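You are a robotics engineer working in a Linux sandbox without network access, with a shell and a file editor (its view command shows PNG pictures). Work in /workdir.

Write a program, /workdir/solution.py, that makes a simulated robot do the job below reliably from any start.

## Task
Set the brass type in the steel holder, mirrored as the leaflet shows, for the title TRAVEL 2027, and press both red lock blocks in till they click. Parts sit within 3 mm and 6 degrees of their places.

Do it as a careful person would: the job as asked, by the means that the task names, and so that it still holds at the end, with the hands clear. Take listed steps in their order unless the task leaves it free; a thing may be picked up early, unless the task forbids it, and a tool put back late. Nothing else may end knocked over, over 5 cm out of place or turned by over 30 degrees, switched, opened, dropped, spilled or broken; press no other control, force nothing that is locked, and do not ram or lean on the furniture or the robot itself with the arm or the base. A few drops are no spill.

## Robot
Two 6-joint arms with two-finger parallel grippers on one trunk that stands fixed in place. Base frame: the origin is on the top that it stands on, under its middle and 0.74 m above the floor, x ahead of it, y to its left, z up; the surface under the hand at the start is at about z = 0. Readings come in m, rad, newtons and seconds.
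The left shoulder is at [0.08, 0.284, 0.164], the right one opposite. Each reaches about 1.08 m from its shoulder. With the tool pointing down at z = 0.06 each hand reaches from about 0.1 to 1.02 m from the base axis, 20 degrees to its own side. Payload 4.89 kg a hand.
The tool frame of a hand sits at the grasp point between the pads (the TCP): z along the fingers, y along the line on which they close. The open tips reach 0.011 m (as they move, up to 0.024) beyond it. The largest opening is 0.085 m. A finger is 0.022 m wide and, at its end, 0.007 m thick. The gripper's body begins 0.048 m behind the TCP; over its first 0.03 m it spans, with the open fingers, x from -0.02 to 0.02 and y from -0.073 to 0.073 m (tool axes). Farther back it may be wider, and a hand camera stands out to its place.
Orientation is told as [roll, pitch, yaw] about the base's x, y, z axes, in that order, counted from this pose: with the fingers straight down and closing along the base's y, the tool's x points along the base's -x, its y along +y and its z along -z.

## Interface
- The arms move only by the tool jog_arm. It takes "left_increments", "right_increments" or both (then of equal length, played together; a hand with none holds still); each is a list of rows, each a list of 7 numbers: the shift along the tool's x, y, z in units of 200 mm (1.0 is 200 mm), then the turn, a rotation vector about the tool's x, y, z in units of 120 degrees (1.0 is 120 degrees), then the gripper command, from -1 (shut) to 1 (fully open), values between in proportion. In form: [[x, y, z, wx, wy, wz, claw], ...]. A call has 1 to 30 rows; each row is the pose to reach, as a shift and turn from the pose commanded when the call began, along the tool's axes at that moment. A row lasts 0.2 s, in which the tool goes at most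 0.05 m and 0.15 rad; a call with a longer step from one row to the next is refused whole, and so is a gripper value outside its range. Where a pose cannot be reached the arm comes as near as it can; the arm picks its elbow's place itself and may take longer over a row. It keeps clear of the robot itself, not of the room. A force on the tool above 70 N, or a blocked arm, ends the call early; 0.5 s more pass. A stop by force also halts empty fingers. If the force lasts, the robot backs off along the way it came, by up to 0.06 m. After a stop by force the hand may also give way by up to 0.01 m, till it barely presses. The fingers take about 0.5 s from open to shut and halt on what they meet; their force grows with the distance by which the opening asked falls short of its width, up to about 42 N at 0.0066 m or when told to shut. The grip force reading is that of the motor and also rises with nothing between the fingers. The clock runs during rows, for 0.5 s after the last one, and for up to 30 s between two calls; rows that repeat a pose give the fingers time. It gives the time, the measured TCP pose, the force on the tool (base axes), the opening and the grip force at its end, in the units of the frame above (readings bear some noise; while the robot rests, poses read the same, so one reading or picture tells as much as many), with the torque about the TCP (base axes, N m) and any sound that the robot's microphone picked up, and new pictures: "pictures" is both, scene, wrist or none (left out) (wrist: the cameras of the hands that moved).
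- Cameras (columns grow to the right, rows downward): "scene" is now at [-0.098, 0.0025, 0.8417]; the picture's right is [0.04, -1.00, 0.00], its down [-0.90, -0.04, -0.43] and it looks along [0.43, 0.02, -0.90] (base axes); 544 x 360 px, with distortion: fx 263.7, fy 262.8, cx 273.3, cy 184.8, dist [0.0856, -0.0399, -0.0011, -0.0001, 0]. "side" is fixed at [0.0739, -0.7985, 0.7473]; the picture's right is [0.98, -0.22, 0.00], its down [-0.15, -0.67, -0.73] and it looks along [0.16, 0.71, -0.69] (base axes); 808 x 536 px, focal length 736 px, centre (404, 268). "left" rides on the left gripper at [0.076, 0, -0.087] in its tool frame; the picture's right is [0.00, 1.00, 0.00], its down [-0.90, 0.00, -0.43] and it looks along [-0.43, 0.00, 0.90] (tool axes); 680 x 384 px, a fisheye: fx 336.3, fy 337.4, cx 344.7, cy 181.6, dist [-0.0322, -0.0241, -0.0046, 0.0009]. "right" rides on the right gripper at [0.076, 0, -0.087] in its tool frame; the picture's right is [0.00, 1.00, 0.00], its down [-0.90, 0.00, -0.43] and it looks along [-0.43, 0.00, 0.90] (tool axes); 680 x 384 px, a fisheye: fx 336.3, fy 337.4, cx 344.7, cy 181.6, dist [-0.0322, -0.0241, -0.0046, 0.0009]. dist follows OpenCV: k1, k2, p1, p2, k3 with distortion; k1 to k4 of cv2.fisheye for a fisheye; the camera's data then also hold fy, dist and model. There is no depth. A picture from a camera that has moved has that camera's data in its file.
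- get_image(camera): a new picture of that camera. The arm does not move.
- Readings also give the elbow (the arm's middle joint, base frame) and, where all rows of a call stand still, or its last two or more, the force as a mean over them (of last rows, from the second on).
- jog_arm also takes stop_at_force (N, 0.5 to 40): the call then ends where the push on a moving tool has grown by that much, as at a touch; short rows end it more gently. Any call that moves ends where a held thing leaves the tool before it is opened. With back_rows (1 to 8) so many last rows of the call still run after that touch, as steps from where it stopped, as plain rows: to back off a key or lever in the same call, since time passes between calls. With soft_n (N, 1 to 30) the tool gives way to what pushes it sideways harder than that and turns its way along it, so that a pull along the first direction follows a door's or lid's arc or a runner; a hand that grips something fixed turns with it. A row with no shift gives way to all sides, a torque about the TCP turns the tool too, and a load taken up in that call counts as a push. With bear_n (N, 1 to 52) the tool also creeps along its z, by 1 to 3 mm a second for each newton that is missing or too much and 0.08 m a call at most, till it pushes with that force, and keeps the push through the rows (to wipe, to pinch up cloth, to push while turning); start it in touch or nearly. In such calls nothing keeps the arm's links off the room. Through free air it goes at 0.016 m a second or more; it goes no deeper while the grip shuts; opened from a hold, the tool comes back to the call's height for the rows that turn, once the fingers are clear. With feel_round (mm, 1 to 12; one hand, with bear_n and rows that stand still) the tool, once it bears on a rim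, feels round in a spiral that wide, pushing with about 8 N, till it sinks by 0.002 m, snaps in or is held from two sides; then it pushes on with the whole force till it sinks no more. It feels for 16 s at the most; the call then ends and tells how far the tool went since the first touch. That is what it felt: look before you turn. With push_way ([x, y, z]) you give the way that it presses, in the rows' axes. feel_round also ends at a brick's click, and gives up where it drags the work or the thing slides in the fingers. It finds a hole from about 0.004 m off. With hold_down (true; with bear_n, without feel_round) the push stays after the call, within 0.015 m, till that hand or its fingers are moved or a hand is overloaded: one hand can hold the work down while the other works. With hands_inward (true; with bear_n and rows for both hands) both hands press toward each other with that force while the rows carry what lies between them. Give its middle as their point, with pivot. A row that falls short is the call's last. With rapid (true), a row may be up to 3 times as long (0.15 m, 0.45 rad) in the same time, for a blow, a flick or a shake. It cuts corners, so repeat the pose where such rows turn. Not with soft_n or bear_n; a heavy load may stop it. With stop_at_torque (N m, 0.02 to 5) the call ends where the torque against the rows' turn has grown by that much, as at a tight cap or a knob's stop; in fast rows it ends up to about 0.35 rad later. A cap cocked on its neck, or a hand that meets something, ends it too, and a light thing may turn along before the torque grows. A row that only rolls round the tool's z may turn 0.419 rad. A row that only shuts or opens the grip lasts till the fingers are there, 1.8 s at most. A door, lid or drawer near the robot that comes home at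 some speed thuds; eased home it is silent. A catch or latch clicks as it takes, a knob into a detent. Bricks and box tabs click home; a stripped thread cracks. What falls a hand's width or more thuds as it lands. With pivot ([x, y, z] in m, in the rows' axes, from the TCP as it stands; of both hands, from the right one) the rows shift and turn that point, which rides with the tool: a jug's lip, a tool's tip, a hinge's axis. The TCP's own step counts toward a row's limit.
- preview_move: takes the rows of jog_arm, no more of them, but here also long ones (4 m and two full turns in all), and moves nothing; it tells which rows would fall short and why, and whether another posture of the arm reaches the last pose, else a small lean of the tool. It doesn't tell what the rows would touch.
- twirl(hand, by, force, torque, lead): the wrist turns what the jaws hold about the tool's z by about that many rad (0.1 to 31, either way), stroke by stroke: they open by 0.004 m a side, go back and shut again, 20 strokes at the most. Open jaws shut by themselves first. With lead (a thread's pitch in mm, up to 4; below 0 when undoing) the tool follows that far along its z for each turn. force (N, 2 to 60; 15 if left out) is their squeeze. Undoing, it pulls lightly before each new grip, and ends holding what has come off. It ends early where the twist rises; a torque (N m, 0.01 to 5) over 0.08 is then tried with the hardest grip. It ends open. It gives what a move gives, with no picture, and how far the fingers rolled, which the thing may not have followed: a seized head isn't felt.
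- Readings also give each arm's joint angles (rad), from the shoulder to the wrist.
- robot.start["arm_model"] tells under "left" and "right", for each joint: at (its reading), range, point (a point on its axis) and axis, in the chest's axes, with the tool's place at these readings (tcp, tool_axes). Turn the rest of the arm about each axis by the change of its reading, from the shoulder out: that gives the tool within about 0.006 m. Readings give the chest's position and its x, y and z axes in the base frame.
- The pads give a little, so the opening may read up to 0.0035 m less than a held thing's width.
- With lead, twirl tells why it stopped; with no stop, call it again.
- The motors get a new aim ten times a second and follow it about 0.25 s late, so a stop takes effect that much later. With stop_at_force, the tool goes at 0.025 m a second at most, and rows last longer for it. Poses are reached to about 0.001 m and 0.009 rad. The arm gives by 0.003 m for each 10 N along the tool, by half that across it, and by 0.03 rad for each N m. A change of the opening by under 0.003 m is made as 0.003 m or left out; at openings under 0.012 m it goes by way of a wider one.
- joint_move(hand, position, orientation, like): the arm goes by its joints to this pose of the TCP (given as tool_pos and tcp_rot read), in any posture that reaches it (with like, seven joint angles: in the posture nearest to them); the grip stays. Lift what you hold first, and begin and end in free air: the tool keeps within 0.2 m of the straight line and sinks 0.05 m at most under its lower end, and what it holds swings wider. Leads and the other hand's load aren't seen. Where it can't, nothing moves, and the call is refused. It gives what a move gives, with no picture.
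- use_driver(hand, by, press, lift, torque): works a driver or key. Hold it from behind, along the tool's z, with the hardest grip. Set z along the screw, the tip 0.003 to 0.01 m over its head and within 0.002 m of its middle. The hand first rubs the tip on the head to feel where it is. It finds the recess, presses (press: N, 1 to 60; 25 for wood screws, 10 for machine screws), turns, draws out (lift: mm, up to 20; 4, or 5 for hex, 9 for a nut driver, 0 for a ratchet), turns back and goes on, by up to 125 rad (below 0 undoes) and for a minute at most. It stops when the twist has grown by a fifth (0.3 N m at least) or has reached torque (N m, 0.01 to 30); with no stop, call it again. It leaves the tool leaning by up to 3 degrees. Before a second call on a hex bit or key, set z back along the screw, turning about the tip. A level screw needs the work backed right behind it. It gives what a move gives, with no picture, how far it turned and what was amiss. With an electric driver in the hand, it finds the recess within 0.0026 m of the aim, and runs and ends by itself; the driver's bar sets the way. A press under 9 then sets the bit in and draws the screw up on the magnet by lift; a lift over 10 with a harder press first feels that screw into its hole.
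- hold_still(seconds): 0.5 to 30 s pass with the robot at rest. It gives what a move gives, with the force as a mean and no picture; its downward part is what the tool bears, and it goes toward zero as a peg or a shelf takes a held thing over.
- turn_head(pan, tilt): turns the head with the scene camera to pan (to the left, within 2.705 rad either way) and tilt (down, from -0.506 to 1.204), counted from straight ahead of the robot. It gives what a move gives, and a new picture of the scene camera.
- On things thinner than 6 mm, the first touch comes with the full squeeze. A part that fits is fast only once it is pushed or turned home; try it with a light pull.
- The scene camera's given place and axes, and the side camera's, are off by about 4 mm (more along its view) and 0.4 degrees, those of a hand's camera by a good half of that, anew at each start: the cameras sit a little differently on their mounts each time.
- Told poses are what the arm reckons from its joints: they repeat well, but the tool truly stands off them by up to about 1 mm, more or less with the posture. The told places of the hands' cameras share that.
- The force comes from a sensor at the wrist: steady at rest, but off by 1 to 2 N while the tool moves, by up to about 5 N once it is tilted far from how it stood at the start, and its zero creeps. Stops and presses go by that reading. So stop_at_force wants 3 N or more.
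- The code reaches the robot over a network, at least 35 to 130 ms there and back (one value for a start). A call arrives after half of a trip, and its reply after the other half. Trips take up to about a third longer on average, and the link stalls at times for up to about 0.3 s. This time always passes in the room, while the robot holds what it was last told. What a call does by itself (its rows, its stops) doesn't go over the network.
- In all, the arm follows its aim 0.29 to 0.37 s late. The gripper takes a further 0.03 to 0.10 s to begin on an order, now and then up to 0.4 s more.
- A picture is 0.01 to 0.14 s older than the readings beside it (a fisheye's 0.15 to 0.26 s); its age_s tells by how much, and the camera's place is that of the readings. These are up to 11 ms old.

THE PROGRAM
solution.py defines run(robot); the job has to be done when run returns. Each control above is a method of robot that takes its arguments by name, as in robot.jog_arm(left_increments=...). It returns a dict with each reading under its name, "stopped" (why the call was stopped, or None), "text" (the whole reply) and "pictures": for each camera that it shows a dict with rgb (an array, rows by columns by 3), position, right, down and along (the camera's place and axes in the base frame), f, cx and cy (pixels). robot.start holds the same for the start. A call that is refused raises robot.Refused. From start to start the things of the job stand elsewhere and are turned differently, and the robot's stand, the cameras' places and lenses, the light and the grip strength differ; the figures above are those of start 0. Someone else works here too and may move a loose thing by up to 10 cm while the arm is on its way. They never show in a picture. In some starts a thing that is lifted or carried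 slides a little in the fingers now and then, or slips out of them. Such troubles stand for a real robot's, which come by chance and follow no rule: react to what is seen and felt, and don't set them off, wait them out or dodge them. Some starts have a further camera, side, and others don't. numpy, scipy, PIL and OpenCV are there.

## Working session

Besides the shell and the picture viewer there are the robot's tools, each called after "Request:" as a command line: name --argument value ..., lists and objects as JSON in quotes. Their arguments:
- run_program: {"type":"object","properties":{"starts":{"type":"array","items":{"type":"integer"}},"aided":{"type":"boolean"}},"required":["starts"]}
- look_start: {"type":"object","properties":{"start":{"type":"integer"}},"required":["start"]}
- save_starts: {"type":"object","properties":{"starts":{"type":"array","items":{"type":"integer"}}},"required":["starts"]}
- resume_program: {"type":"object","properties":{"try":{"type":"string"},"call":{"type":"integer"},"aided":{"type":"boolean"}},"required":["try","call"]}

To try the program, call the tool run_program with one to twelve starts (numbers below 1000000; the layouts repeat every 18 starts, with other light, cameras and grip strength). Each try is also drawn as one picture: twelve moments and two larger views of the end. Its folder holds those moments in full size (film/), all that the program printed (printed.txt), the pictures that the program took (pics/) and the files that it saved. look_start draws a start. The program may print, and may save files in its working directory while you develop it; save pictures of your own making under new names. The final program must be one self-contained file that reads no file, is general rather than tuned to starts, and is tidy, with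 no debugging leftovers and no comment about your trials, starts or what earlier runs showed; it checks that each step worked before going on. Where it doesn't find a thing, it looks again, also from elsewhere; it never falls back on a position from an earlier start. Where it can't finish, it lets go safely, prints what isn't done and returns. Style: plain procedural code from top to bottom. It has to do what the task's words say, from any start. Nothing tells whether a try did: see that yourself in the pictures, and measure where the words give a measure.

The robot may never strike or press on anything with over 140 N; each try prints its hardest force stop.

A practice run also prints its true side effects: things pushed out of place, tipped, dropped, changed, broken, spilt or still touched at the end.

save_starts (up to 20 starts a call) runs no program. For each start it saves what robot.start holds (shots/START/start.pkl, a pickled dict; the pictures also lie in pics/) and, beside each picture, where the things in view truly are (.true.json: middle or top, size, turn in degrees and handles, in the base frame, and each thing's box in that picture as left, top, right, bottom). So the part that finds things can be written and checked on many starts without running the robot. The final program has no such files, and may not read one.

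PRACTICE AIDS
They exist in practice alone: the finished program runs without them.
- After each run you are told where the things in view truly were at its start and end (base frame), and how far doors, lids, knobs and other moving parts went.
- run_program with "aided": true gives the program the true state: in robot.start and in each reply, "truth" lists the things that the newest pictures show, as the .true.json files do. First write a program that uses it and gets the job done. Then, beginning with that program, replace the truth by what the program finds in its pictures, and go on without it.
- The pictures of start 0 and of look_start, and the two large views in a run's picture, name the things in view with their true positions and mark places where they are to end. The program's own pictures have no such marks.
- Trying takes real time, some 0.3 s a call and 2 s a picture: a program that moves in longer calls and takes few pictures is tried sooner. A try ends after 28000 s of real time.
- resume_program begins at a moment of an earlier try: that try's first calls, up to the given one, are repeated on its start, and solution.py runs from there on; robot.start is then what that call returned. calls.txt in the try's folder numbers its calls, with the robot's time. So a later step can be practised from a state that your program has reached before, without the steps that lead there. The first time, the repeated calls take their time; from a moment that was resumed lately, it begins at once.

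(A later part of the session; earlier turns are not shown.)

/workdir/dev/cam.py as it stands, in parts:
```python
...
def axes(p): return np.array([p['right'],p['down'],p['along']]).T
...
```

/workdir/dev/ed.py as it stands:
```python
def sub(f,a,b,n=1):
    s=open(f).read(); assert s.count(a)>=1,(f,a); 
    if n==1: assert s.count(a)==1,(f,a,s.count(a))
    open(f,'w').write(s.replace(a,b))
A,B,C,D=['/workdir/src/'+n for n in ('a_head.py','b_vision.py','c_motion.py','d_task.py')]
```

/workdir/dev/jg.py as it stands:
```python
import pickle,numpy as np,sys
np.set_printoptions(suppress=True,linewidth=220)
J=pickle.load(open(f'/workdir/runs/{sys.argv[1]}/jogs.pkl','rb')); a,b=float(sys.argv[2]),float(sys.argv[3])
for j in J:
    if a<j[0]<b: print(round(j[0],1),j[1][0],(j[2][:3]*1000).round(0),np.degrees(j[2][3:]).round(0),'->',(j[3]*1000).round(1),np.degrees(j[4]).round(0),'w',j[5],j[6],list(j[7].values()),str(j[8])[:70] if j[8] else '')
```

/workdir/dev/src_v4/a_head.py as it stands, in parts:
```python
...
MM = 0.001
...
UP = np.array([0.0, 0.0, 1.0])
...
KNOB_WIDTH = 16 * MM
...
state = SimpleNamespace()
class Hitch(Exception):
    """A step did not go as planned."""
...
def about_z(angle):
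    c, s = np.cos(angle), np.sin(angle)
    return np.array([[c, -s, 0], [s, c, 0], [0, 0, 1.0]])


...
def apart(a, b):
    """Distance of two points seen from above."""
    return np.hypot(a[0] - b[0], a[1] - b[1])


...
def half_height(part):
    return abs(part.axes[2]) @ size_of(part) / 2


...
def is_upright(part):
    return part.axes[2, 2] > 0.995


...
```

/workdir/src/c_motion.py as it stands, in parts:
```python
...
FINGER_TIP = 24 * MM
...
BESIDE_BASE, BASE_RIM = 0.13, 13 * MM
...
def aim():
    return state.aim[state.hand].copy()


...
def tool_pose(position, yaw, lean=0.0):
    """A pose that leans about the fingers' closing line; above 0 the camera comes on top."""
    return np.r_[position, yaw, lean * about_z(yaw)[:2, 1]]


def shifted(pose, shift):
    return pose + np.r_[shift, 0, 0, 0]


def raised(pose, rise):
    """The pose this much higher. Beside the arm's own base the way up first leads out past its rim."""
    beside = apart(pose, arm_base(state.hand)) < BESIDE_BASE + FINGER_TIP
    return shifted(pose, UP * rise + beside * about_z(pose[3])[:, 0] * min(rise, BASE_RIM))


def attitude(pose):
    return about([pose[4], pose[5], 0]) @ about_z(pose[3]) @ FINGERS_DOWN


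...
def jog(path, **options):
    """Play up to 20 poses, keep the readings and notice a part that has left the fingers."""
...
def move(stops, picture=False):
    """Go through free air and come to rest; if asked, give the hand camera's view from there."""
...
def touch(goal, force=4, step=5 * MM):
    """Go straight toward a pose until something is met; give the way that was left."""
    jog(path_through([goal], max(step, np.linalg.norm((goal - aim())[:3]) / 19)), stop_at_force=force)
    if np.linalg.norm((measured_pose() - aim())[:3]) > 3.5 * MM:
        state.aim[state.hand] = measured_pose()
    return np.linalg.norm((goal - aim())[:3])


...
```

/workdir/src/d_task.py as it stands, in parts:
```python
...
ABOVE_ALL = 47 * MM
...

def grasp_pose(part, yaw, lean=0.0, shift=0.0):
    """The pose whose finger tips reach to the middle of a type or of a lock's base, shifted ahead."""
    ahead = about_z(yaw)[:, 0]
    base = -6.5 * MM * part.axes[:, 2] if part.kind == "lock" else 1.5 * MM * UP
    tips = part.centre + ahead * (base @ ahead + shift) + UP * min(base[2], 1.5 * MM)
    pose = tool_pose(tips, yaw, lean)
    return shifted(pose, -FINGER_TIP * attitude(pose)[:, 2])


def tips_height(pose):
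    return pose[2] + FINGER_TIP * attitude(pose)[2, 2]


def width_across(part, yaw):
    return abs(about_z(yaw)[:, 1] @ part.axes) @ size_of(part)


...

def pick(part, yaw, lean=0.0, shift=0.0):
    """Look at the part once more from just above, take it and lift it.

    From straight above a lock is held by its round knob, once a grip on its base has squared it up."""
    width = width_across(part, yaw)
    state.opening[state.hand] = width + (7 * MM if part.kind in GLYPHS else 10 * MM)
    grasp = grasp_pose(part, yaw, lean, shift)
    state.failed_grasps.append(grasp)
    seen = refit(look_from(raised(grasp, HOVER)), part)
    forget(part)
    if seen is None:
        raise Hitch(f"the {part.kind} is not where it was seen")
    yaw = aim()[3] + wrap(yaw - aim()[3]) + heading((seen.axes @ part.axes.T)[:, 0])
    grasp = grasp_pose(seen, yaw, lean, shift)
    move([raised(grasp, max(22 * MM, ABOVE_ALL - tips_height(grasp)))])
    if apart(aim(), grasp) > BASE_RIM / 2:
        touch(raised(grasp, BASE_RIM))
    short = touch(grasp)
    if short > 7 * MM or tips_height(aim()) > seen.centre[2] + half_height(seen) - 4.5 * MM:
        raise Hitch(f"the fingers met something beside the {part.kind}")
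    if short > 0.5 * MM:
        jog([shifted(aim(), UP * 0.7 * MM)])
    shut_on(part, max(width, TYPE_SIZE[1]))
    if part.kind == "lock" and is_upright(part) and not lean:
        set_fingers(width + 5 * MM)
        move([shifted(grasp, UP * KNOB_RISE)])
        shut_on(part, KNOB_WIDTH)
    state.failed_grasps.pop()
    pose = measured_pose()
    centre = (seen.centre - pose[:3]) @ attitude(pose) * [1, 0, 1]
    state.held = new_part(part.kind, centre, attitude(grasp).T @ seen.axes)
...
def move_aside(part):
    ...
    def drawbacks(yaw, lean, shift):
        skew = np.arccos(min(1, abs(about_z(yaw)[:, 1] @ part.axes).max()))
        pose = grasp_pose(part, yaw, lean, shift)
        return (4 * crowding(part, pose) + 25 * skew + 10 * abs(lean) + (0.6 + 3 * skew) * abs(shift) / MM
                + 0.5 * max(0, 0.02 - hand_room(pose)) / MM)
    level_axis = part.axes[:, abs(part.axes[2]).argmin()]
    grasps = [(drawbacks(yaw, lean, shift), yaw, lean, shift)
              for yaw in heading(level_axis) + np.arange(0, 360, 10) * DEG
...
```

Request:
run_program --starts '[22,23,24,25,29,31,12,17,14,1]' --aided true

```text
start 22: the program ran to its end; ended at 1115 s after 581 calls; force stops 0; side effects: none; picture: runs/027_start22/film.png
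truly, at the start (base frame, m): steel type holder middle [0.182, 0.022, 0.015], turned -83.0 degrees; letter t type middle [0.221, 0.214, 0.02], turned -90.0 degrees; letter r type middle [0.159, -0.279, 0.02], turned -91.0 degrees; letter a type middle [0.159, 0.266, 0.02], turned -90.0 degrees; letter v type middle [0.221, -0.174, 0.02], turned -90.0 degrees; letter e type middle [0.157, 0.36, 0.012], turned 18.0 degrees; letter l type middle [0.159, -0.226, 0.02], turned -90.0 degrees; diamond type middle [0.221, -0.226, 0.02], turned -90.0 degrees; figure two type middle [0.121, 0.268, 0.012], turned -164.0 degrees; figure nought type middle [0.221, 0.266, 0.02], turned -90.0 degrees; figure two type middle [0.221, -0.122, 0.02], turned -90.0 degrees; figure seven type middle [0.258, -0.242, 0.012], turned -179.0 degrees; diamond type middle [0.221, 0.162, 0.02], turned -90.0 degrees; red lock block middle [0.259, 0.363, 0.013], turned -166.0 degrees; red lock block middle [0.193, -0.318, 0.013], turned -177.0 degrees; type leaflet middle [0.426, 0.01, 0.133], turned -100.0 degrees
truly, at the end (base frame, m): steel type holder middle [0.182, 0.022, 0.015], turned -83.0 degrees; letter t type middle [0.186, -0.035, 0.03], turned -83.0 degrees; letter r type middle [0.184, -0.017, 0.03], turned -83.0 degrees; letter a type middle [0.182, 0.001, 0.03], turned -83.0 degrees; letter v type middle [0.179, 0.019, 0.03], turned -83.0 degrees; letter e type middle [0.177, 0.037, 0.03], turned -83.0 degrees; letter l type middle [0.176, 0.055, 0.03], turned -83.0 degrees; diamond type middle [0.143, -0.04, 0.03], turned -83.0 degrees; figure two type middle [0.136, 0.014, 0.03], turned -83.0 degrees; figure nought type middle [0.138, -0.004, 0.03], turned -83.0 degrees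; figure two type middle [0.14, -0.022, 0.03], turned -83.0 degrees; figure seven type middle [0.134, 0.031, 0.03], turned -83.0 degrees; diamond type middle [0.132, 0.049, 0.03], turned -83.0 degrees; red lock block middle [0.129, 0.071, 0.031], turned -84.0 degrees; red lock block middle [0.173, 0.076, 0.031], turned 97.0 degrees
328 Hitch with the E: the E is not where it was seen.
592 Hitch with the lock: it did not click.
1115 real 1068.8106129169464

start 23: the program ran to its end; ended at 1072 s after 622 calls; force stops 0; side effects: none; picture: runs/027_start23/film.png
truly, at the start (base frame, m): steel type holder middle [0.156, 0.034, 0.015], turned 95.0 degrees; letter t type middle [0.232, 0.36, 0.012], turned -145.0 degrees; letter r type middle [0.221, -0.278, 0.02], turned -90.0 degrees; letter a type middle [0.159, 0.266, 0.02], turned -90.0 degrees; letter v type middle [0.221, -0.174, 0.02], turned -90.0 degrees; letter e type middle [0.165, 0.36, 0.012], turned 57.0 degrees; letter l type middle [0.121, -0.299, 0.012], turned 7.0 degrees; diamond type middle [0.221, -0.226, 0.02], turned -90.0 degrees; figure two type middle [0.258, 0.276, 0.012], turned 172.0 degrees; figure nought type middle [0.257, 0.213, 0.012], turned -2.0 degrees; figure two type middle [0.166, -0.329, 0.012], turned -105.0 degrees; figure seven type middle [0.159, -0.174, 0.02], turned -90.0 degrees; diamond type middle [0.221, 0.162, 0.02], turned -90.0 degrees; red lock block middle [0.159, 0.318, 0.021], turned -90.0 degrees; red lock block middle [0.159, -0.278, 0.021], turned -90.0 degrees; type leaflet middle [0.433, 0.095, 0.133], turned -95.0 degrees
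truly, at the end (base frame, m): steel type holder middle [0.156, 0.034, 0.015], turned 95.0 degrees; letter t type middle [0.155, 0.091, 0.03], turned 95.0 degrees; letter r type middle [0.156, 0.073, 0.03], turned 95.0 degrees; letter a type middle [0.157, 0.055, 0.03], turned 95.0 degrees; letter v type middle [0.159, 0.037, 0.03], turned 95.0 degrees; letter e type middle [0.16, 0.019, 0.03], turned 95.0 degrees; letter l type middle [0.162, 0.001, 0.03], turned 95.0 degrees; diamond type middle [0.198, 0.095, 0.03], turned -85.0 degrees; figure two type middle [0.202, 0.041, 0.03], turned 95.0 degrees; figure nought type middle [0.201, 0.059, 0.03], turned -85.0 degrees; figure two type middle [0.2, 0.077, 0.03], turned 95.0 degrees; figure seven type middle [0.204, 0.023, 0.03], turned 95.0 degrees; diamond type middle [0.205, 0.005, 0.03], turned -85.0 degrees; red lock block middle [0.207, -0.016, 0.031], turned 95.0 degrees; red lock block middle [0.164, -0.02, 0.031], turned -85.0 degrees
330 Hitch with the E: the fingers met something beside the E.
354 Hitch with the E: the fingers met something beside the E.
383 Hitch with the E: the fingers met something beside the E.
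549 Hitch with the L: a part slipped out of the fingers.
656 Hitch with the lock: a part slipped out of the fingers.
1072 real 938.4469740390778

start 24: the program ran to its end; ended at 1770 s after 876 calls; force stops 0; side effects: none; picture: runs/027_start24/film.png
truly, at the start (base frame, m): steel type holder middle [0.192, 0.066, 0.015], turned -90.0 degrees; letter t type middle [0.221, 0.264, 0.02], turned -90.0 degrees; letter r type middle [0.229, -0.225, 0.02], turned -88.0 degrees; letter a type middle [0.159, 0.316, 0.02], turned -90.0 degrees; letter v type middle [0.225, -0.121, 0.02], turned -88.0 degrees; letter e type middle [0.221, 0.368, 0.02], turned -90.0 degrees; letter l type middle [0.131, -0.271, 0.012], turned -44.0 degrees; diamond type middle [0.227, -0.173, 0.02], turned -88.0 degrees; figure two type middle [0.171, 0.409, 0.012], turned -109.0 degrees; figure nought type middle [0.221, 0.316, 0.02], turned -90.0 degrees; figure two type middle [0.224, -0.069, 0.02], turned -88.0 degrees; figure seven type middle [0.214, -0.28, 0.009], turned 145.0 degrees; diamond type middle [0.102, 0.192, 0.009], turned -176.0 degrees; red lock block middle [0.236, 0.412, 0.013], turned 62.0 degrees; red lock block middle [0.167, -0.227, 0.021], turned -88.0 degrees; type leaflet middle [0.434, 0.087, 0.133], turned -73.0 degrees
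truly, at the end (base frame, m): steel type holder middle [0.192, 0.066, 0.015], turned -90.0 degrees; letter t type middle [0.189, 0.009, 0.03], turned -90.0 degrees; letter r type middle [0.189, 0.027, 0.03], turned -90.0 degrees; letter a type middle [0.189, 0.045, 0.03], turned -90.0 degrees; letter v type middle [0.189, 0.063, 0.03], turned -90.0 degrees; letter e type middle [0.189, 0.081, 0.03], turned -90.0 degrees; letter l type middle [0.19, 0.099, 0.03], turned -90.0 degrees; diamond type middle [0.145, 0.099, 0.03], turned -90.0 degrees; figure two type middle [0.145, 0.063, 0.03], turned -90.0 degrees; figure nought type middle [0.145, 0.045, 0.03], turned -90.0 degrees; figure two type middle [0.145, 0.027, 0.03], turned -90.0 degrees; figure seven type middle [0.145, 0.081, 0.03], turned -90.0 degrees; diamond type middle [0.145, 0.009, 0.03], turned 90.0 degrees; red lock block middle [0.19, 0.12, 0.031], turned 90.0 degrees; red lock block middle [0.146, 0.121, 0.031], turned 90.0 degrees
159 Hitch with the R: the fingers did not close on the brass as they should.
223 Hitch with the R: a part slipped out of the fingers.
694 Hitch with the L: a part slipped out of the fingers.
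782 Hitch with the lock: a part slipped out of the fingers.
846 Hitch with the lock: a part slipped out of the fingers.
886 Hitch with the lock: the T is not where it was seen.
1148 Hitch with the 2: the fingers met something beside the 2.
1445 Hitch with the lock: the lock is not where it was seen.
1636 Hitch with the lock: a part slipped out of the fingers.
1770 real 1525.2364616394043

start 25: the program ran to its end; ended at 1996 s after 1227 calls; force stops 0; side effects: none; picture: runs/027_start25/film.png
truly, at the start (base frame, m): steel type holder middle [0.197, 0.015, 0.015], turned -102.0 degrees; letter t type middle [0.221, 0.214, 0.02], turned -90.0 degrees; letter r type middle [0.174, -0.324, 0.012], turned 15.0 degrees; letter a type middle [0.121, 0.248, 0.012], turned -19.0 degrees; letter v type middle [0.221, -0.174, 0.02], turned -90.0 degrees; letter e type middle [0.256, 0.369, 0.012], turned 17.0 degrees; letter l type middle [0.159, -0.226, 0.02], turned -90.0 degrees; diamond type middle [0.221, -0.226, 0.02], turned -90.0 degrees; figure two type middle [0.159, 0.214, 0.02], turned -90.0 degrees; figure nought type middle [0.216, 0.36, 0.012], turned 132.0 degrees; figure two type middle [0.221, -0.122, 0.02], turned -90.0 degrees; figure seven type middle [0.241, -0.325, 0.012], turned 12.0 degrees; diamond type middle [0.257, 0.242, 0.012], turned 177.0 degrees; red lock block middle [0.148, 0.365, 0.013], turned 126.0 degrees; red lock block middle [0.159, -0.278, 0.021], turned -90.0 degrees; type leaflet middle [0.432, 0.02, 0.133], turned -100.0 degrees
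truly, at the end (base frame, m): steel type holder middle [0.197, 0.015, 0.015], turned -102.0 degrees; letter t type middle [0.183, -0.04, 0.03], turned -102.0 degrees; letter r type middle [0.187, -0.022, 0.03], turned -102.0 degrees; letter a type middle [0.19, -0.004, 0.03], turned -102.0 degrees; letter v type middle [0.194, 0.013, 0.03], turned -102.0 degrees; letter e type middle [0.197, 0.031, 0.03], turned -102.0 degrees; letter l type middle [0.201, 0.048, 0.03], turned -102.0 degrees; diamond type middle [0.139, -0.031, 0.03], turned -102.0 degrees; figure two type middle [0.151, 0.022, 0.03], turned -102.0 degrees; figure nought type middle [0.147, 0.004, 0.03], turned 78.0 degrees; figure two type middle [0.143, -0.013, 0.03], turned -102.0 degrees; figure seven type middle [0.154, 0.04, 0.03], turned -102.0 degrees; diamond type middle [0.158, 0.057, 0.03], turned 78.0 degrees; red lock block middle [0.148, 0.365, 0.013], turned 126.0 degrees; red lock block middle [0.206, 0.069, 0.031], turned -102.0 degrees
435 Hitch with the diamond: a part slipped out of the fingers.
467 Hitch with the diamond: a part slipped out of the fingers.
501 Hitch with the diamond: the diamond has shifted in the fingers.
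626 Hitch with the 0: a part slipped out of the fingers.
671 Hitch with the 0: the 0 has shifted in the fingers.
864 Hitch with the diamond: a part slipped out of the fingers.
939 Hitch with the lock: the fingers met something beside the lock.
971 Hitch with the lock: the fingers met something beside the lock.
1007 Hitch with the lock: the fingers met something beside the lock.
1045 Hitch with the lock: the fingers met something beside the lock.
1085 Hitch with the lock: the fingers met something beside the lock.
1123 Hitch with the lock: the fingers met something beside the lock.
1159 Hitch with the lock: the fingers met something beside the lock.
1996 Not done: the lock is not set.
1996 real 1839.0245106220245

start 29: the program ran to its end; ended at 1015 s after 502 calls; force stops 0; side effects: none; picture: runs/027_start29/film.png
truly, at the start (base frame, m): steel type holder middle [0.192, 0.024, 0.015], turned -90.0 degrees; letter t type middle [0.221, 0.214, 0.02], turned -90.0 degrees; letter r type middle [0.221, -0.278, 0.02], turned -90.0 degrees; letter a type middle [0.159, 0.266, 0.02], turned -90.0 degrees; letter v type middle [0.221, -0.174, 0.02], turned -90.0 degrees; letter e type middle [0.158, 0.375, 0.009], turned -91.0 degrees; letter l type middle [0.143, -0.322, 0.012], turned 30.0 degrees; diamond type middle [0.221, -0.226, 0.02], turned -90.0 degrees; figure two type middle [0.159, 0.214, 0.02], turned -90.0 degrees; figure nought type middle [0.221, 0.266, 0.02], turned -90.0 degrees; figure two type middle [0.256, -0.138, 0.012], turned 4.0 degrees; figure seven type middle [0.159, -0.174, 0.02], turned -90.0 degrees; diamond type middle [0.221, 0.162, 0.02], turned -90.0 degrees; red lock block middle [0.205, 0.366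, 0.013], turned 131.0 degrees; red lock block middle [0.241, -0.328, 0.013], turned -82.0 degrees; type leaflet middle [0.441, 0.009, 0.133], turned -72.0 degrees
truly, at the end (base frame, m): steel type holder middle [0.243, 0.007, 0.015], turned -93.0 degrees; letter t type middle [0.237, -0.05, 0.03], turned -93.0 degrees; letter r type middle [0.238, -0.032, 0.03], turned -93.0 degrees; letter a type middle [0.239, -0.014, 0.03], turned -93.0 degrees; letter v type middle [0.24, 0.004, 0.03], turned -93.0 degrees; letter e type middle [0.241, 0.022, 0.03], turned -93.0 degrees; letter l type middle [0.242, 0.04, 0.03], turned -93.0 degrees; diamond type middle [0.193, -0.047, 0.03], turned -93.0 degrees; figure two type middle [0.194, -0.029, 0.03], turned -93.0 degrees; figure nought type middle [0.195, -0.011, 0.03], turned -93.0 degrees; figure two type middle [0.197, 0.007, 0.03], turned -93.0 degrees; figure seven type middle [0.197, 0.025, 0.03], turned -93.0 degrees; diamond type middle [0.198, 0.043, 0.03], turned -93.0 degrees; red lock block middle [0.243, 0.062, 0.031], turned 86.0 degrees; red lock block middle [0.2, 0.064, 0.031], turned -93.0 degrees
619 Hitch with the lock: a part slipped out of the fingers.
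1015 real 900.2787885665894

start 31: the program ran to its end; ended at 1129 s after 614 calls; force stops 0; side effects: none; picture: runs/027_start31/film.png
truly, at the start (base frame, m): steel type holder middle [0.185, -0.081, 0.015], turned -20.0 degrees; letter t type middle [0.276, 0.137, 0.009], turned -175.0 degrees; letter r type middle [0.174, -0.417, 0.012], turned 77.0 degrees; letter a type middle [0.159, 0.166, 0.02], turned -90.0 degrees; letter v type middle [0.221, -0.274, 0.02], turned -90.0 degrees; letter e type middle [0.221, 0.218, 0.02], turned -90.0 degrees; letter l type middle [0.241, -0.429, 0.012], turned -60.0 degrees; diamond type middle [0.221, -0.326, 0.02], turned -90.0 degrees; figure two type middle [0.159, 0.114, 0.02], turned -90.0 degrees; figure nought type middle [0.185, 0.256, 0.012], turned 73.0 degrees; figure two type middle [0.221, -0.222, 0.02], turned -90.0 degrees; figure seven type middle [0.159, -0.274, 0.02], turned -90.0 degrees; diamond type middle [0.221, 0.062, 0.02], turned -90.0 degrees; red lock block middle [0.25, 0.26, 0.013], turned -69.0 degrees; red lock block middle [0.159, -0.378, 0.021], turned -90.0 degrees; teal t-shirt middle [0.433, -0.68, 0.03], its own corners (two of the hem, then the upper outer ends) [[0.356, -0.659, 0.002], [0.422, -0.709, 0.005], [0.421, -0.766, 0.001], [0.378, -0.591, 0.001]], the middle of its top edge [0.532, -0.705, 0.009], 18% lying open
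truly, at the end (base frame, m): steel type holder middle [0.185, -0.081, 0.015], turned -20.0 degrees; letter t type middle [0.238, -0.103, 0.03], turned -20.0 degrees; letter r type middle [0.221, -0.097, 0.03], turned -20.0 degrees; letter a type middle [0.204, -0.091, 0.03], turned -20.0 degrees; letter v type middle [0.187, -0.085, 0.03], turned -20.0 degrees; letter e type middle [0.17, -0.079, 0.03], turned -20.0 degrees; letter l type middle [0.153, -0.073, 0.03], turned -20.0 degrees; diamond type middle [0.138, -0.114, 0.03], turned -20.0 degrees; figure two type middle [0.172, -0.126, 0.03], turned -20.0 degrees; figure nought type middle [0.189, -0.133, 0.03], turned -20.0 degrees; figure two type middle [0.206, -0.138, 0.03], turned -20.0 degrees; figure seven type middle [0.155, -0.12, 0.03], turned -20.0 degrees; diamond type middle [0.223, -0.145, 0.03], turned 160.0 degrees; red lock block middle [0.133, -0.065, 0.031], turned -20.0 degrees; red lock block middle [0.118, -0.107, 0.031], turned 160.0 degrees
357 Hitch with the R: the fingers met something beside the R.
977 Hitch with the lock: the fingers did not close on the lock as they should.
1129 real 990.3056321144104

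start 12: the program ran to its end; ended at 1396 s after 710 calls; force stops 0; side effects: none; picture: runs/027_start12/film.png
truly, at the start (base frame, m): steel type holder middle [0.226, 0.02, 0.015], turned 99.0 degrees; letter t type middle [0.245, 0.361, 0.012], turned -67.0 degrees; letter r type middle [0.259, -0.17, 0.012], turned -4.0 degrees; letter a type middle [0.159, 0.266, 0.02], turned -90.0 degrees; letter v type middle [0.221, -0.174, 0.02], turned -90.0 degrees; letter e type middle [0.221, 0.318, 0.02], turned -90.0 degrees; letter l type middle [0.102, -0.266, 0.009], turned -169.0 degrees; diamond type middle [0.221, -0.226, 0.02], turned -90.0 degrees; figure two type middle [0.187, 0.355, 0.012], turned 90.0 degrees; figure nought type middle [0.221, 0.266, 0.02], turned -90.0 degrees; figure two type middle [0.221, -0.122, 0.02], turned -90.0 degrees; figure seven type middle [0.177, -0.327, 0.012], turned -150.0 degrees; diamond type middle [0.221, 0.162, 0.02], turned -90.0 degrees; red lock block middle [0.159, 0.318, 0.021], turned -90.0 degrees; red lock block middle [0.125, -0.32, 0.013], turned -133.0 degrees; type leaflet middle [0.426, 0.027, 0.133], turned -91.0 degrees
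truly, at the end (base frame, m): steel type holder middle [0.226, 0.02, 0.015], turned 99.0 degrees; letter t type middle [0.22, 0.077, 0.03], turned 99.0 degrees; letter r type middle [0.223, 0.059, 0.03], turned 99.0 degrees; letter a type middle [0.225, 0.041, 0.03], turned 99.0 degrees; letter v type middle [0.228, 0.024, 0.03], turned 99.0 degrees; letter e type middle [0.232, 0.006, 0.03], turned 99.0 degrees; letter l type middle [0.234, -0.012, 0.03], turned 100.0 degrees; diamond type middle [0.278, -0.005, 0.03], turned -81.0 degrees; figure two type middle [0.272, 0.031, 0.03], turned 99.0 degrees; figure nought type middle [0.269, 0.049, 0.03], turned 99.0 degrees; figure two type middle [0.266, 0.066, 0.03], turned 99.0 degrees; figure seven type middle [0.275, 0.013, 0.03], turned 99.0 degrees; diamond type middle [0.263, 0.084, 0.03], turned -81.0 degrees; red lock block middle [0.281, -0.026, 0.031], turned -81.0 degrees; red lock block middle [0.238, -0.033, 0.031], turned -80.0 degrees
177 Hitch with the V: a part slipped out of the fingers.
242 Hitch with the E: a part slipped out of the fingers.
715 Hitch with the 0: a part slipped out of the fingers.
837 Hitch with the 0: a part slipped out of the fingers.
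979 Hitch with the 0: the 0 is not where it was seen.
1176 Hitch with the diamond: a part slipped out of the fingers.
1396 real 1256.0931034088135

start 17: the program ran to its end; ended at 913 s after 578 calls; force stops 0; side effects: none; picture: runs/027_start17/film.png
truly, at the start (base frame, m): steel type holder middle [0.218, -0.041, 0.015], turned -86.0 degrees; letter t type middle [0.221, 0.164, 0.02], turned -90.0 degrees; letter r type middle [0.159, -0.38, 0.012], turned -123.0 degrees; letter a type middle [0.159, 0.216, 0.02], turned -90.0 degrees; letter v type middle [0.112, -0.186, 0.012], turned -77.0 degrees; letter e type middle [0.221, 0.268, 0.02], turned -90.0 degrees; letter l type middle [0.159, -0.276, 0.02], turned -90.0 degrees; diamond type middle [0.221, -0.276, 0.02], turned -90.0 degrees; figure two type middle [0.159, 0.164, 0.02], turned -90.0 degrees; figure nought type middle [0.221, 0.216, 0.02], turned -90.0 degrees; figure two type middle [0.221, -0.172, 0.02], turned -90.0 degrees; figure seven type middle [0.159, -0.224, 0.02], turned -90.0 degrees; diamond type middle [0.15, 0.318, 0.012], turned -159.0 degrees; red lock block middle [0.239, 0.309, 0.013], turned 170.0 degrees; red lock block middle [0.238, -0.377, 0.013], turned 28.0 degrees; type leaflet middle [0.432, -0.009, 0.133], turned -89.0 degrees
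truly, at the end (base frame, m): steel type holder middle [0.218, -0.041, 0.015], turned -86.0 degrees; letter t type middle [0.219, -0.098, 0.03], turned -86.0 degrees; letter r type middle [0.217, -0.08, 0.03], turned -86.0 degrees; letter a type middle [0.217, -0.062, 0.03], turned -86.0 degrees; letter v type middle [0.215, -0.044, 0.03], turned -86.0 degrees; letter e type middle [0.214, -0.026, 0.03], turned -86.0 degrees; letter l type middle [0.213, -0.008, 0.03], turned -86.0 degrees; diamond type middle [0.175, -0.1, 0.03], turned -86.0 degrees; figure two type middle [0.172, -0.047, 0.03], turned -86.0 degrees; figure nought type middle [0.172, -0.065, 0.03], turned -86.0 degrees; figure two type middle [0.173, -0.083, 0.03], turned -86.0 degrees; figure seven type middle [0.17, -0.029, 0.03], turned -86.0 degrees; diamond type middle [0.169, -0.011, 0.03], turned -86.0 degrees; red lock block middle [0.168, 0.011, 0.031], turned -86.0 degrees; red lock block middle [0.212, 0.014, 0.031], turned 93.0 degrees
219 Hitch with the R: the fingers met something beside the R.
913 real 857.5436244010925

start 14: the program ran to its end; ended at 908 s after 432 calls; force stops 0; side effects: none; picture: runs/027_start14/film.png
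truly, at the start (base frame, m): steel type holder middle [0.2, -0.03, 0.015], turned 170.0 degrees; letter t type middle [0.237, 0.16, 0.02], turned -88.0 degrees; letter r type middle [0.221, -0.328, 0.02], turned -90.0 degrees; letter a type middle [0.157, 0.318, 0.012], turned 42.0 degrees; letter v type middle [0.221, -0.224, 0.02], turned -90.0 degrees; letter e type middle [0.232, 0.264, 0.02], turned -88.0 degrees; letter l type middle [0.121, -0.262, 0.012], turned -13.0 degrees; diamond type middle [0.221, -0.276, 0.02], turned -90.0 degrees; figure two type middle [0.175, 0.157, 0.02], turned -88.0 degrees; figure nought type middle [0.121, 0.223, 0.012], turned 92.0 degrees; figure two type middle [0.221, -0.172, 0.02], turned -90.0 degrees; figure seven type middle [0.159, -0.224, 0.02], turned -90.0 degrees; diamond type middle [0.239, 0.108, 0.02], turned -88.0 degrees; red lock block middle [0.25, 0.312, 0.013], turned 160.0 degrees; red lock block middle [0.159, -0.328, 0.021], turned -90.0 degrees; type leaflet middle [0.423, -0.034, 0.133], turned -85.0 degrees
truly, at the end (base frame, m): steel type holder middle [0.2, -0.03, 0.015], turned 170.0 degrees; letter t type middle [0.144, -0.017, 0.03], turned 170.0 degrees; letter r type middle [0.162, -0.02, 0.03], turned 170.0 degrees; letter a type middle [0.18, -0.023, 0.03], turned 170.0 degrees; letter v type middle [0.198, -0.026, 0.03], turned 170.0 degrees; letter e type middle [0.215, -0.029, 0.03], turned 170.0 degrees; letter l type middle [0.233, -0.033, 0.03], turned 170.0 degrees; diamond type middle [0.241, 0.011, 0.03], turned -10.0 degrees; figure two type middle [0.17, 0.023, 0.03], turned 170.0 degrees; figure nought type middle [0.188, 0.02, 0.03], turned 170.0 degrees; figure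 two type middle [0.205, 0.017, 0.03], turned 170.0 degrees; figure seven type middle [0.223, 0.014, 0.03], turned 170.0 degrees; diamond type middle [0.152, 0.027, 0.03], turned 170.0 degrees; red lock block middle [0.262, 0.007, 0.031], turned 170.0 degrees; red lock block middle [0.254, -0.036, 0.031], turned 169.0 degrees
908 real 815.7656047344208

start 1: the program ran to its end; ended at 965 s after 489 calls; force stops 0; side effects: none; picture: runs/027_start1/film.png
truly, at the start (base frame, m): steel type holder middle [0.2, -0.09, 0.015], turned -79.0 degrees; letter t type middle [0.115, 0.131, 0.009], turned -179.0 degrees; letter r type middle [0.221, -0.378, 0.02], turned -90.0 degrees; letter a type middle [0.172, 0.165, 0.02], turned -91.0 degrees; letter v type middle [0.259, -0.322, 0.012], turned 169.0 degrees; letter e type middle [0.235, 0.216, 0.02], turned -91.0 degrees; letter l type middle [0.159, -0.326, 0.02], turned -90.0 degrees; diamond type middle [0.221, -0.326, 0.02], turned -90.0 degrees; figure two type middle [0.171, 0.113, 0.02], turned -91.0 degrees; figure nought type middle [0.162, 0.269, 0.012], turned -82.0 degrees; figure two type middle [0.221, -0.222, 0.02], turned -90.0 degrees; figure seven type middle [0.159, -0.274, 0.02], turned -90.0 degrees; diamond type middle [0.232, 0.06, 0.02], turned -91.0 degrees; red lock block middle [0.173, 0.217, 0.021], turned -91.0 degrees; red lock block middle [0.228, -0.43, 0.013], turned -17.0 degrees; type leaflet middle [0.439, -0.068, 0.133], turned -89.0 degrees
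truly, at the end (base frame, m): steel type holder middle [0.2, -0.09, 0.015], turned -79.0 degrees; letter t type middle [0.208, -0.146, 0.03], turned -79.0 degrees; letter r type middle [0.204, -0.128, 0.03], turned -79.0 degrees; letter a type middle [0.201, -0.111, 0.03], turned -79.0 degrees; letter v type middle [0.197, -0.093, 0.03], turned -79.0 degrees; letter e type middle [0.194, -0.075, 0.03], turned -79.0 degrees; letter l type middle [0.19, -0.058, 0.03], turned -79.0 degrees; diamond type middle [0.147, -0.066, 0.03], turned -79.0 degrees; figure two type middle [0.154, -0.101, 0.03], turned -79.0 degrees; figure nought type middle [0.158, -0.119, 0.03], turned -79.0 degrees; figure two type middle [0.161, -0.137, 0.03], turned -79.0 degrees; figure seven type middle [0.151, -0.084, 0.03], turned -79.0 degrees; diamond type middle [0.164, -0.154, 0.03], turned -79.0 degrees; red lock block middle [0.143, -0.045, 0.031], turned -79.0 degrees; red lock block middle [0.186, -0.037, 0.031], turned -79.0 degrees
965 real 847.1978347301483
```

```bash
cd /workdir; for s in 23 25 31 17 24; do echo "=== $s"; grep -B4 "^Hitch.*met something" runs/027_start$s/trace.txt | grep -vE "move_aside|^--|fit_holder|refit" | cut -c1-170; done; cd dev; python3 jg.py 027_start23 322 333; python3 jg.py 027_start25 930 942; python3 jg.py 027_start31 350 359; python3 jg.py 027_start17 212 221
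```

```text
=== 23
 323.2 l pick(E[165.5 359.6  11.5] y57.7 up[0. 0. 1.] s0.96, 5.7192, 0.6283, 0.0000)
 328.9 l   touch([188.8 345.1  45.4]) -> 0.0000
 330.4 l   touch([177.8 352.   32.4]) -> 0.0077
Hitch with the E: the fingers met something beside the E.
 338.7 l pick(E[165.6 359.5  11.5] y57.5 up[0. 0. 1.] s0.96, 6.0647, 0.6283, 0.0000)
 352.3 l   touch([192.  353.6  45.4]) -> 0.0000
 353.8 l   touch([179.4 356.5  32.4]) -> 0.0070
Hitch with the E: the fingers met something beside the E.
 363.9 l pick(E[165.4 359.7  11.5] y57.3 up[0. 0. 1.] s0.96, 6.4111, 0.7679, 0.0000)
 381.0 l   touch([195.1 363.2  43.3]) -> 0.0000
 382.6 l   touch([182.2 361.5  30.3]) -> 0.0080
Hitch with the E: the fingers met something beside the E.
=== 25
 926.9 l pick(lock[147.3 365.   13. ] y125.8 up[-0.  0.  1.] s0.60, -0.9455, 0.7679, 0.0040)
 938.4 l   touch([166.5 337.3  36.7]) -> 0.0000
 939.3 l   touch([159.  348.   23.7]) -> 0.0175
Hitch with the lock: the fingers met something beside the lock.
 961.0 l pick(lock[147.4 364.9  13. ] y126.1 up[-0.  0.  1.] s0.60, -0.5912, 0.6283, 0.0000)
 969.7 l   touch([170.2 349.5  38.9]) -> 0.0000
 970.9 l   touch([159.3 356.7  25.9]) -> 0.0152
Hitch with the lock: the fingers met something beside the lock.
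 992.4 l pick(lock[147.6 364.9  13. ] y-55.8 up[ 0. -0.  1.] s0.59, -0.2759, 0.6283, 0.0000)
1005.7 l   touch([174.1 358.3  39. ]) -> 0.0000
1006.9 l   touch([161.4 361.3  26. ]) -> 0.0147
Hitch with the lock: the fingers met something beside the lock.
1030.6 l pick(lock[147.7 365.1  13. ] y126.0 up[0. 0. 1.] s0.59, 5.3410, 0.6283, 0.0040)
1044.2 l   touch([166.1 340.2  38.9]) -> 0.0000
1045.3 l   touch([158.3 350.5  25.9]) -> 0.0163
Hitch with the lock: the fingers met something beside the lock.
1068.5 l pick(lock[147.5 365.   13. ] y126.4 up[ 0. -0.  1.] s0.59, 6.3955, 0.9076, 0.0040)
1083.7 l   touch([183.  368.2  34.2]) -> 0.0001
1084.6 l   touch([170.1 366.7  21.2]) -> 0.0184
Hitch with the lock: the fingers met something beside the lock.
1111.9 l pick(lock[147.5 365.   13. ] y126.4 up[ 0. -0.  1.] s0.57, 5.6964, 0.6283, 0.0000)
1122.1 l   touch([170.  349.5  38.9]) -> 0.0000
1123.2 l   touch([159.2 356.8  25.9]) -> 0.0148
Hitch with the lock: the fingers met something beside the lock.
1144.4 l pick(lock[147.7 365.2  13. ] y125.7 up[ 0. -0.  1.] s0.59, 5.6843, 0.9076, 0.0080)
1157.7 l   touch([181.6 342.3  34.2]) -> 0.0000
1158.9 l   touch([170.5 349.2  21.2]) -> 0.0142
Hitch with the lock: the fingers met something beside the lock.
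=== 31
 347.4 r pick(R[ 174.5 -417.1   11.5] y76.9 up[0. 0. 1.] s0.97, 6.0547, 0.7679, 0.0000)
 355.6 r   touch([ 203.3 -423.7   43.3]) -> 0.0000
 357.1 r   touch([ 190.6 -420.8   30.3]) -> 0.0097
Hitch with the R: the fingers met something beside the R.
=== 17
 206.3 r pick(R[ 159.2 -380.1   11.5] y-123.3 up[0. 0. 1.] s0.97, 0.6411, 0.7679, 0.0000)
 217.8 r   touch([ 182.7 -362.5   43.3]) -> 0.0000
 219.3 r   touch([ 172.2 -370.2   30.3]) -> 0.0077
Hitch with the R: the fingers met something beside the R.
=== 24
1139.8 l pick(2[171.5 409.   11.5] y-108.7 up[0. 0. 1.] s0.96, -0.3258, 0.6283, 0.0000)
1145.9 l   touch([197.2 400.1  45.4]) -> 0.0000
1147.5 l   touch([184.9 404.3  32.4]) -> 0.0074
Hitch with the 2: the fingers met something beside the 2.
323.2 l [236. 382.  97.] [-30.  15.  26.] -> [235.  382.6  96.8] [ -0.  30. -30.] w 0.0605 [ 0.6  0.1 -0.7] ['wrist'] 
325.8 l [188. 345.  82.] [-32.  19.  30.] -> [189.1 346.   82.2] [  1.  36. -32.] w 0.0252 [ 0.2  1.  -0.4] ['wrist'] 
327.2 l [189. 345.  66.] [-32.  19.  30.] -> [188.4 344.2  66.3] [ -0.  36. -32.] w 0.0252 [ 0.5  0.6 -0.6] [] 
328.9 l [189. 345.  45.] [-32.  19.  30.] -> [189.  345.3  45.3] [ -0.  36. -32.] w 0.0252 [ 0.1  0.7 -0.8] [4] 
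330.4 l [178. 352.  32.] [-32.  19.  30.] -> [182.5 349.2  37.8] [ -0.  36. -32.] w 0.0252 [0.1 0.9 0. ] [4] stopped in row 4 (left hand): the force on the tool changed by as much
332.2 l [193. 342.  97.] [-32.  19.  30.] -> [193.3 342.1  97.6] [ -0.  36. -32.] w 0.0252 [ 0.   0.6 -1.5] [] 
935.2 l [167. 338.  74.] [-54.  36.  26.] -> [167.1 337.8  74.5] [ -0.  44. -54.] w 0.0351 [-1.1  1.  -0.7] ['wrist'] 
936.5 l [166. 337.  64.] [-55.  36.  25.] -> [166.5 337.4  63.8] [  0.  44. -55.] w 0.0351 [-1.2  1.3 -1.1] [] 
938.4 l [166. 337.  37.] [-55.  36.  25.] -> [166.7 337.4  36.4] [ -0.  44. -55.] w 0.0351 [-0.7  1.9 -1.5] [4] 
939.3 l [159. 348.  24.] [-55.  36.  25.] -> [166.1 337.5  35.8] [ -0.  44. -55.] w 0.0351 [-1.4  1.5 -1.1] [4] stopped in row 2 (left hand): the force on the tool changed by as much
941.0 l [174. 327.  97.] [-55.  36.  25.] -> [173.3 326.9  97.3] [ -0.  44. -55.] w 0.0351 [-1.2  1.6 -1.6] [] 
352.6 r [ 203. -424.   80.] [-13.  10.  43.] -> [ 203.4 -423.5   79.9] [  0.  44. -13.] w 0.0252 [ 0.6 -0.8 -0.6] ['wrist'] 
353.9 r [ 203. -424.   64.] [-13.  10.  43.] -> [ 203.3 -424.3   64.6] [ -0.  44. -13.] w 0.0252 [ 0.4 -0.9  0.1] [] 
355.6 r [ 203. -424.   43.] [-13.  10.  43.] -> [ 203.3 -423.5   43.1] [  0.  44. -12.] w 0.0252 [ 0.6 -0.9 -0.3] [4] 
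357.1 r [ 191. -421.   30.] [-13.  10.  43.] -> [ 197.8 -422.1   36.6] [  0.  44. -12.] w 0.0252 [ 1.4 -1.1 -0.2] [4] stopped in row 4 (right hand): the force on the tool changed by as muc
358.8 r [ 210. -425.   97.] [-13.  10.  43.] -> [ 210.2 -424.5   96.7] [  0.  44. -12.] w 0.0252 [ 1.3 -0.7 -0.8] [] 
214.7 r [ 183. -362.   80.] [ 37. -26.  35.] -> [ 182.1 -362.1   80.8] [ 0. 44. 37.] w 0.0365 [ 0.8  0.2 -1. ] ['wrist'] 
216.0 r [ 183. -363.   64.] [ 36. -26.  35.] -> [ 183.3 -363.    64.3] [ 0. 44. 36.] w 0.0365 [ 0.4 -0.3 -0.3] [] 
217.8 r [ 183. -363.   43.] [ 36. -26.  35.] -> [ 182.7 -362.1   43.3] [-0. 44. 36.] w 0.0365 [ 0.5 -0.3 -1.1] [4] 
219.3 r [ 172. -370.   30.] [ 36. -26.  35.] -> [ 176.9 -367.3   35.7] [ 0. 44. 36.] w 0.0365 [ 0.2  0.6 -1.7] [4] stopped in row 4 (right hand): the force on the tool changed by as muc
```

```bash
cd /workdir/dev && python3 - <<'EOF'
from ed import *
sub(D,'''def grasp_pose(part, yaw, lean=0.0, shift=0.0):
    """The pose whose finger tips reach to the middle of a type or of a lock's base, shifted ahead."""
    ahead = about_z(yaw)[:, 0]
    base = -6.5 * MM * part.axes[:, 2] if part.kind == "lock" else 1.5 * MM * UP
    tips = part.centre + ahead * (base @ ahead + shift) + UP * min(base[2], 1.5 * MM)
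    pose = tool_pose(tips, yaw, lean)
    return shifted(pose, -FINGER_TIP * attitude(pose)[:, 2])


def tips_height(pose):
    return pose[2] + FINGER_TIP * attitude(pose)[2, 2]
''','''def by_knob(part, lean):
    """Whether the fingers take a lock straight by its round knob, as leaning ones have to."""
    return part.kind == "lock" and is_upright(part) and lean != 0


def corner_dip(lean):
    """How far the lower corner of a leaning finger's tip lies under its middle."""
    return 11 * MM * abs(np.sin(lean))


def grasp_pose(part, yaw, lean=0.0, shift=0.0):
    """The pose whose finger tips reach to the middle of a type or of a lock's base, shifted ahead."""
    ahead = about_z(yaw)[:, 0]
    base = -6.5 * MM * part.axes[:, 2] if part.kind == "lock" else 1.5 * MM * UP
    rise = corner_dip(lean) if by_knob(part, lean) else min(base[2], 1.5 * MM)
    pose = tool_pose(part.centre + ahead * (base @ ahead + shift) + UP * rise, yaw, lean)
    return shifted(pose, -FINGER_TIP * attitude(pose)[:, 2])


def tips_of(pose):
    return pose[:3] + FINGER_TIP * attitude(pose)[:, 2]


def bite(part, pose, lean):
    """How far the fingers reach down a part: with their lower corner, or along the middle of a knob."""
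    to_top = part.centre + UP * half_height(part) - tips_of(pose)
    return to_top[2] + (to_top @ about_z(pose[3])[:, 0] * np.tan(lean) if by_knob(part, lean) else corner_dip(lean))
''')
sub(D,'''def pick(part, yaw, lean=0.0, shift=0.0):
    """Look at the part once more from just above, take it and lift it.

    From straight above a lock is held by its round knob, once a grip on its base has squared it up."""
    width = width_across(part, yaw)
''','''def reach_down(z):
    """Lower the tool to this height, or to just above what the fingers meet, such as a tray's edge."""
    if touch(np.r_[aim()[:2], z, aim()[3:]]) > 0.5 * MM:
        jog([shifted(aim(), UP * 0.7 * MM)])


def pick(part, yaw, lean=0.0, shift=0.0):
    """Look at the part once more from just above, take it and lift it.

    From straight above a lock is held by its round knob, once a grip on its base has squared it up."""
    width = KNOB_WIDTH if by_knob(part, lean) else width_across(part, yaw)
''')
sub(D,'''    move([raised(grasp, max(22 * MM, ABOVE_ALL - tips_height(grasp)))])
    if apart(aim(), grasp) > BASE_RIM / 2:
        touch(raised(grasp, BASE_RIM))
    short = touch(grasp)
    if short > 7 * MM or tips_height(aim()) > seen.centre[2] + half_height(seen) - 4.5 * MM:
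        raise Hitch(f"the fingers met something beside the {part.kind}")
    if short > 0.5 * MM:
        jog([shifted(aim(), UP * 0.7 * MM)])
''','''    above = raised(grasp, max(22 * MM, ABOVE_ALL - tips_of(grasp)[2]))
    move([above])
    state.aim[state.hand] = above
    reach_down(grasp[2])
    if apart(above, grasp) > MM:
        touch(np.r_[grasp_pose(seen, yaw, lean, -3 * MM)[:2], aim()[2:]], step=3 * MM)
        reach_down(grasp[2])
    if bite(seen, aim(), lean) < 3.5 * MM or (aim() - grasp)[:3] @ about_z(yaw)[:, 0] > 5 * MM:
        raise Hitch(f"the fingers met something beside the {part.kind}")
''')
sub(D,'''        skew = np.arccos(min(1, abs(about_z(yaw)[:, 1] @ part.axes).max()))
        pose = grasp_pose(part, yaw, lean, shift)
''','''        pose = grasp_pose(part, yaw, lean, shift)
        if bite(part, pose, lean) < 3 * MM:
            return np.inf
        skew = 0 if by_knob(part, lean) else np.arccos(min(1, abs(about_z(yaw)[:, 1] @ part.axes).max()))
''')
EOF
grep -n "tips_height" ../src/*.py; sed -n '/^def move(/,/^def hand_view/p' ../src/c_motion.py
```

```text
def move(stops, picture=False):
    """Go through free air and come to rest; if asked, give the hand camera's view from there."""
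    goal = stops[-1]
    for way in (stops, [goal]):
        path = path_through(way) + [goal] * 2
        while len(path) > 20:
            jog(path[:18])
            path = path[18:]
        jog(path, **({"pictures": "wrist"} if picture else {}))
        state.aim[state.hand] = measured_pose()
        if np.linalg.norm((aim() - goal)[:3]) < 2.5 * MM:
            return hand_view() if picture else None
    raise Hitch("a pose was out of reach")


def hand_view():
```

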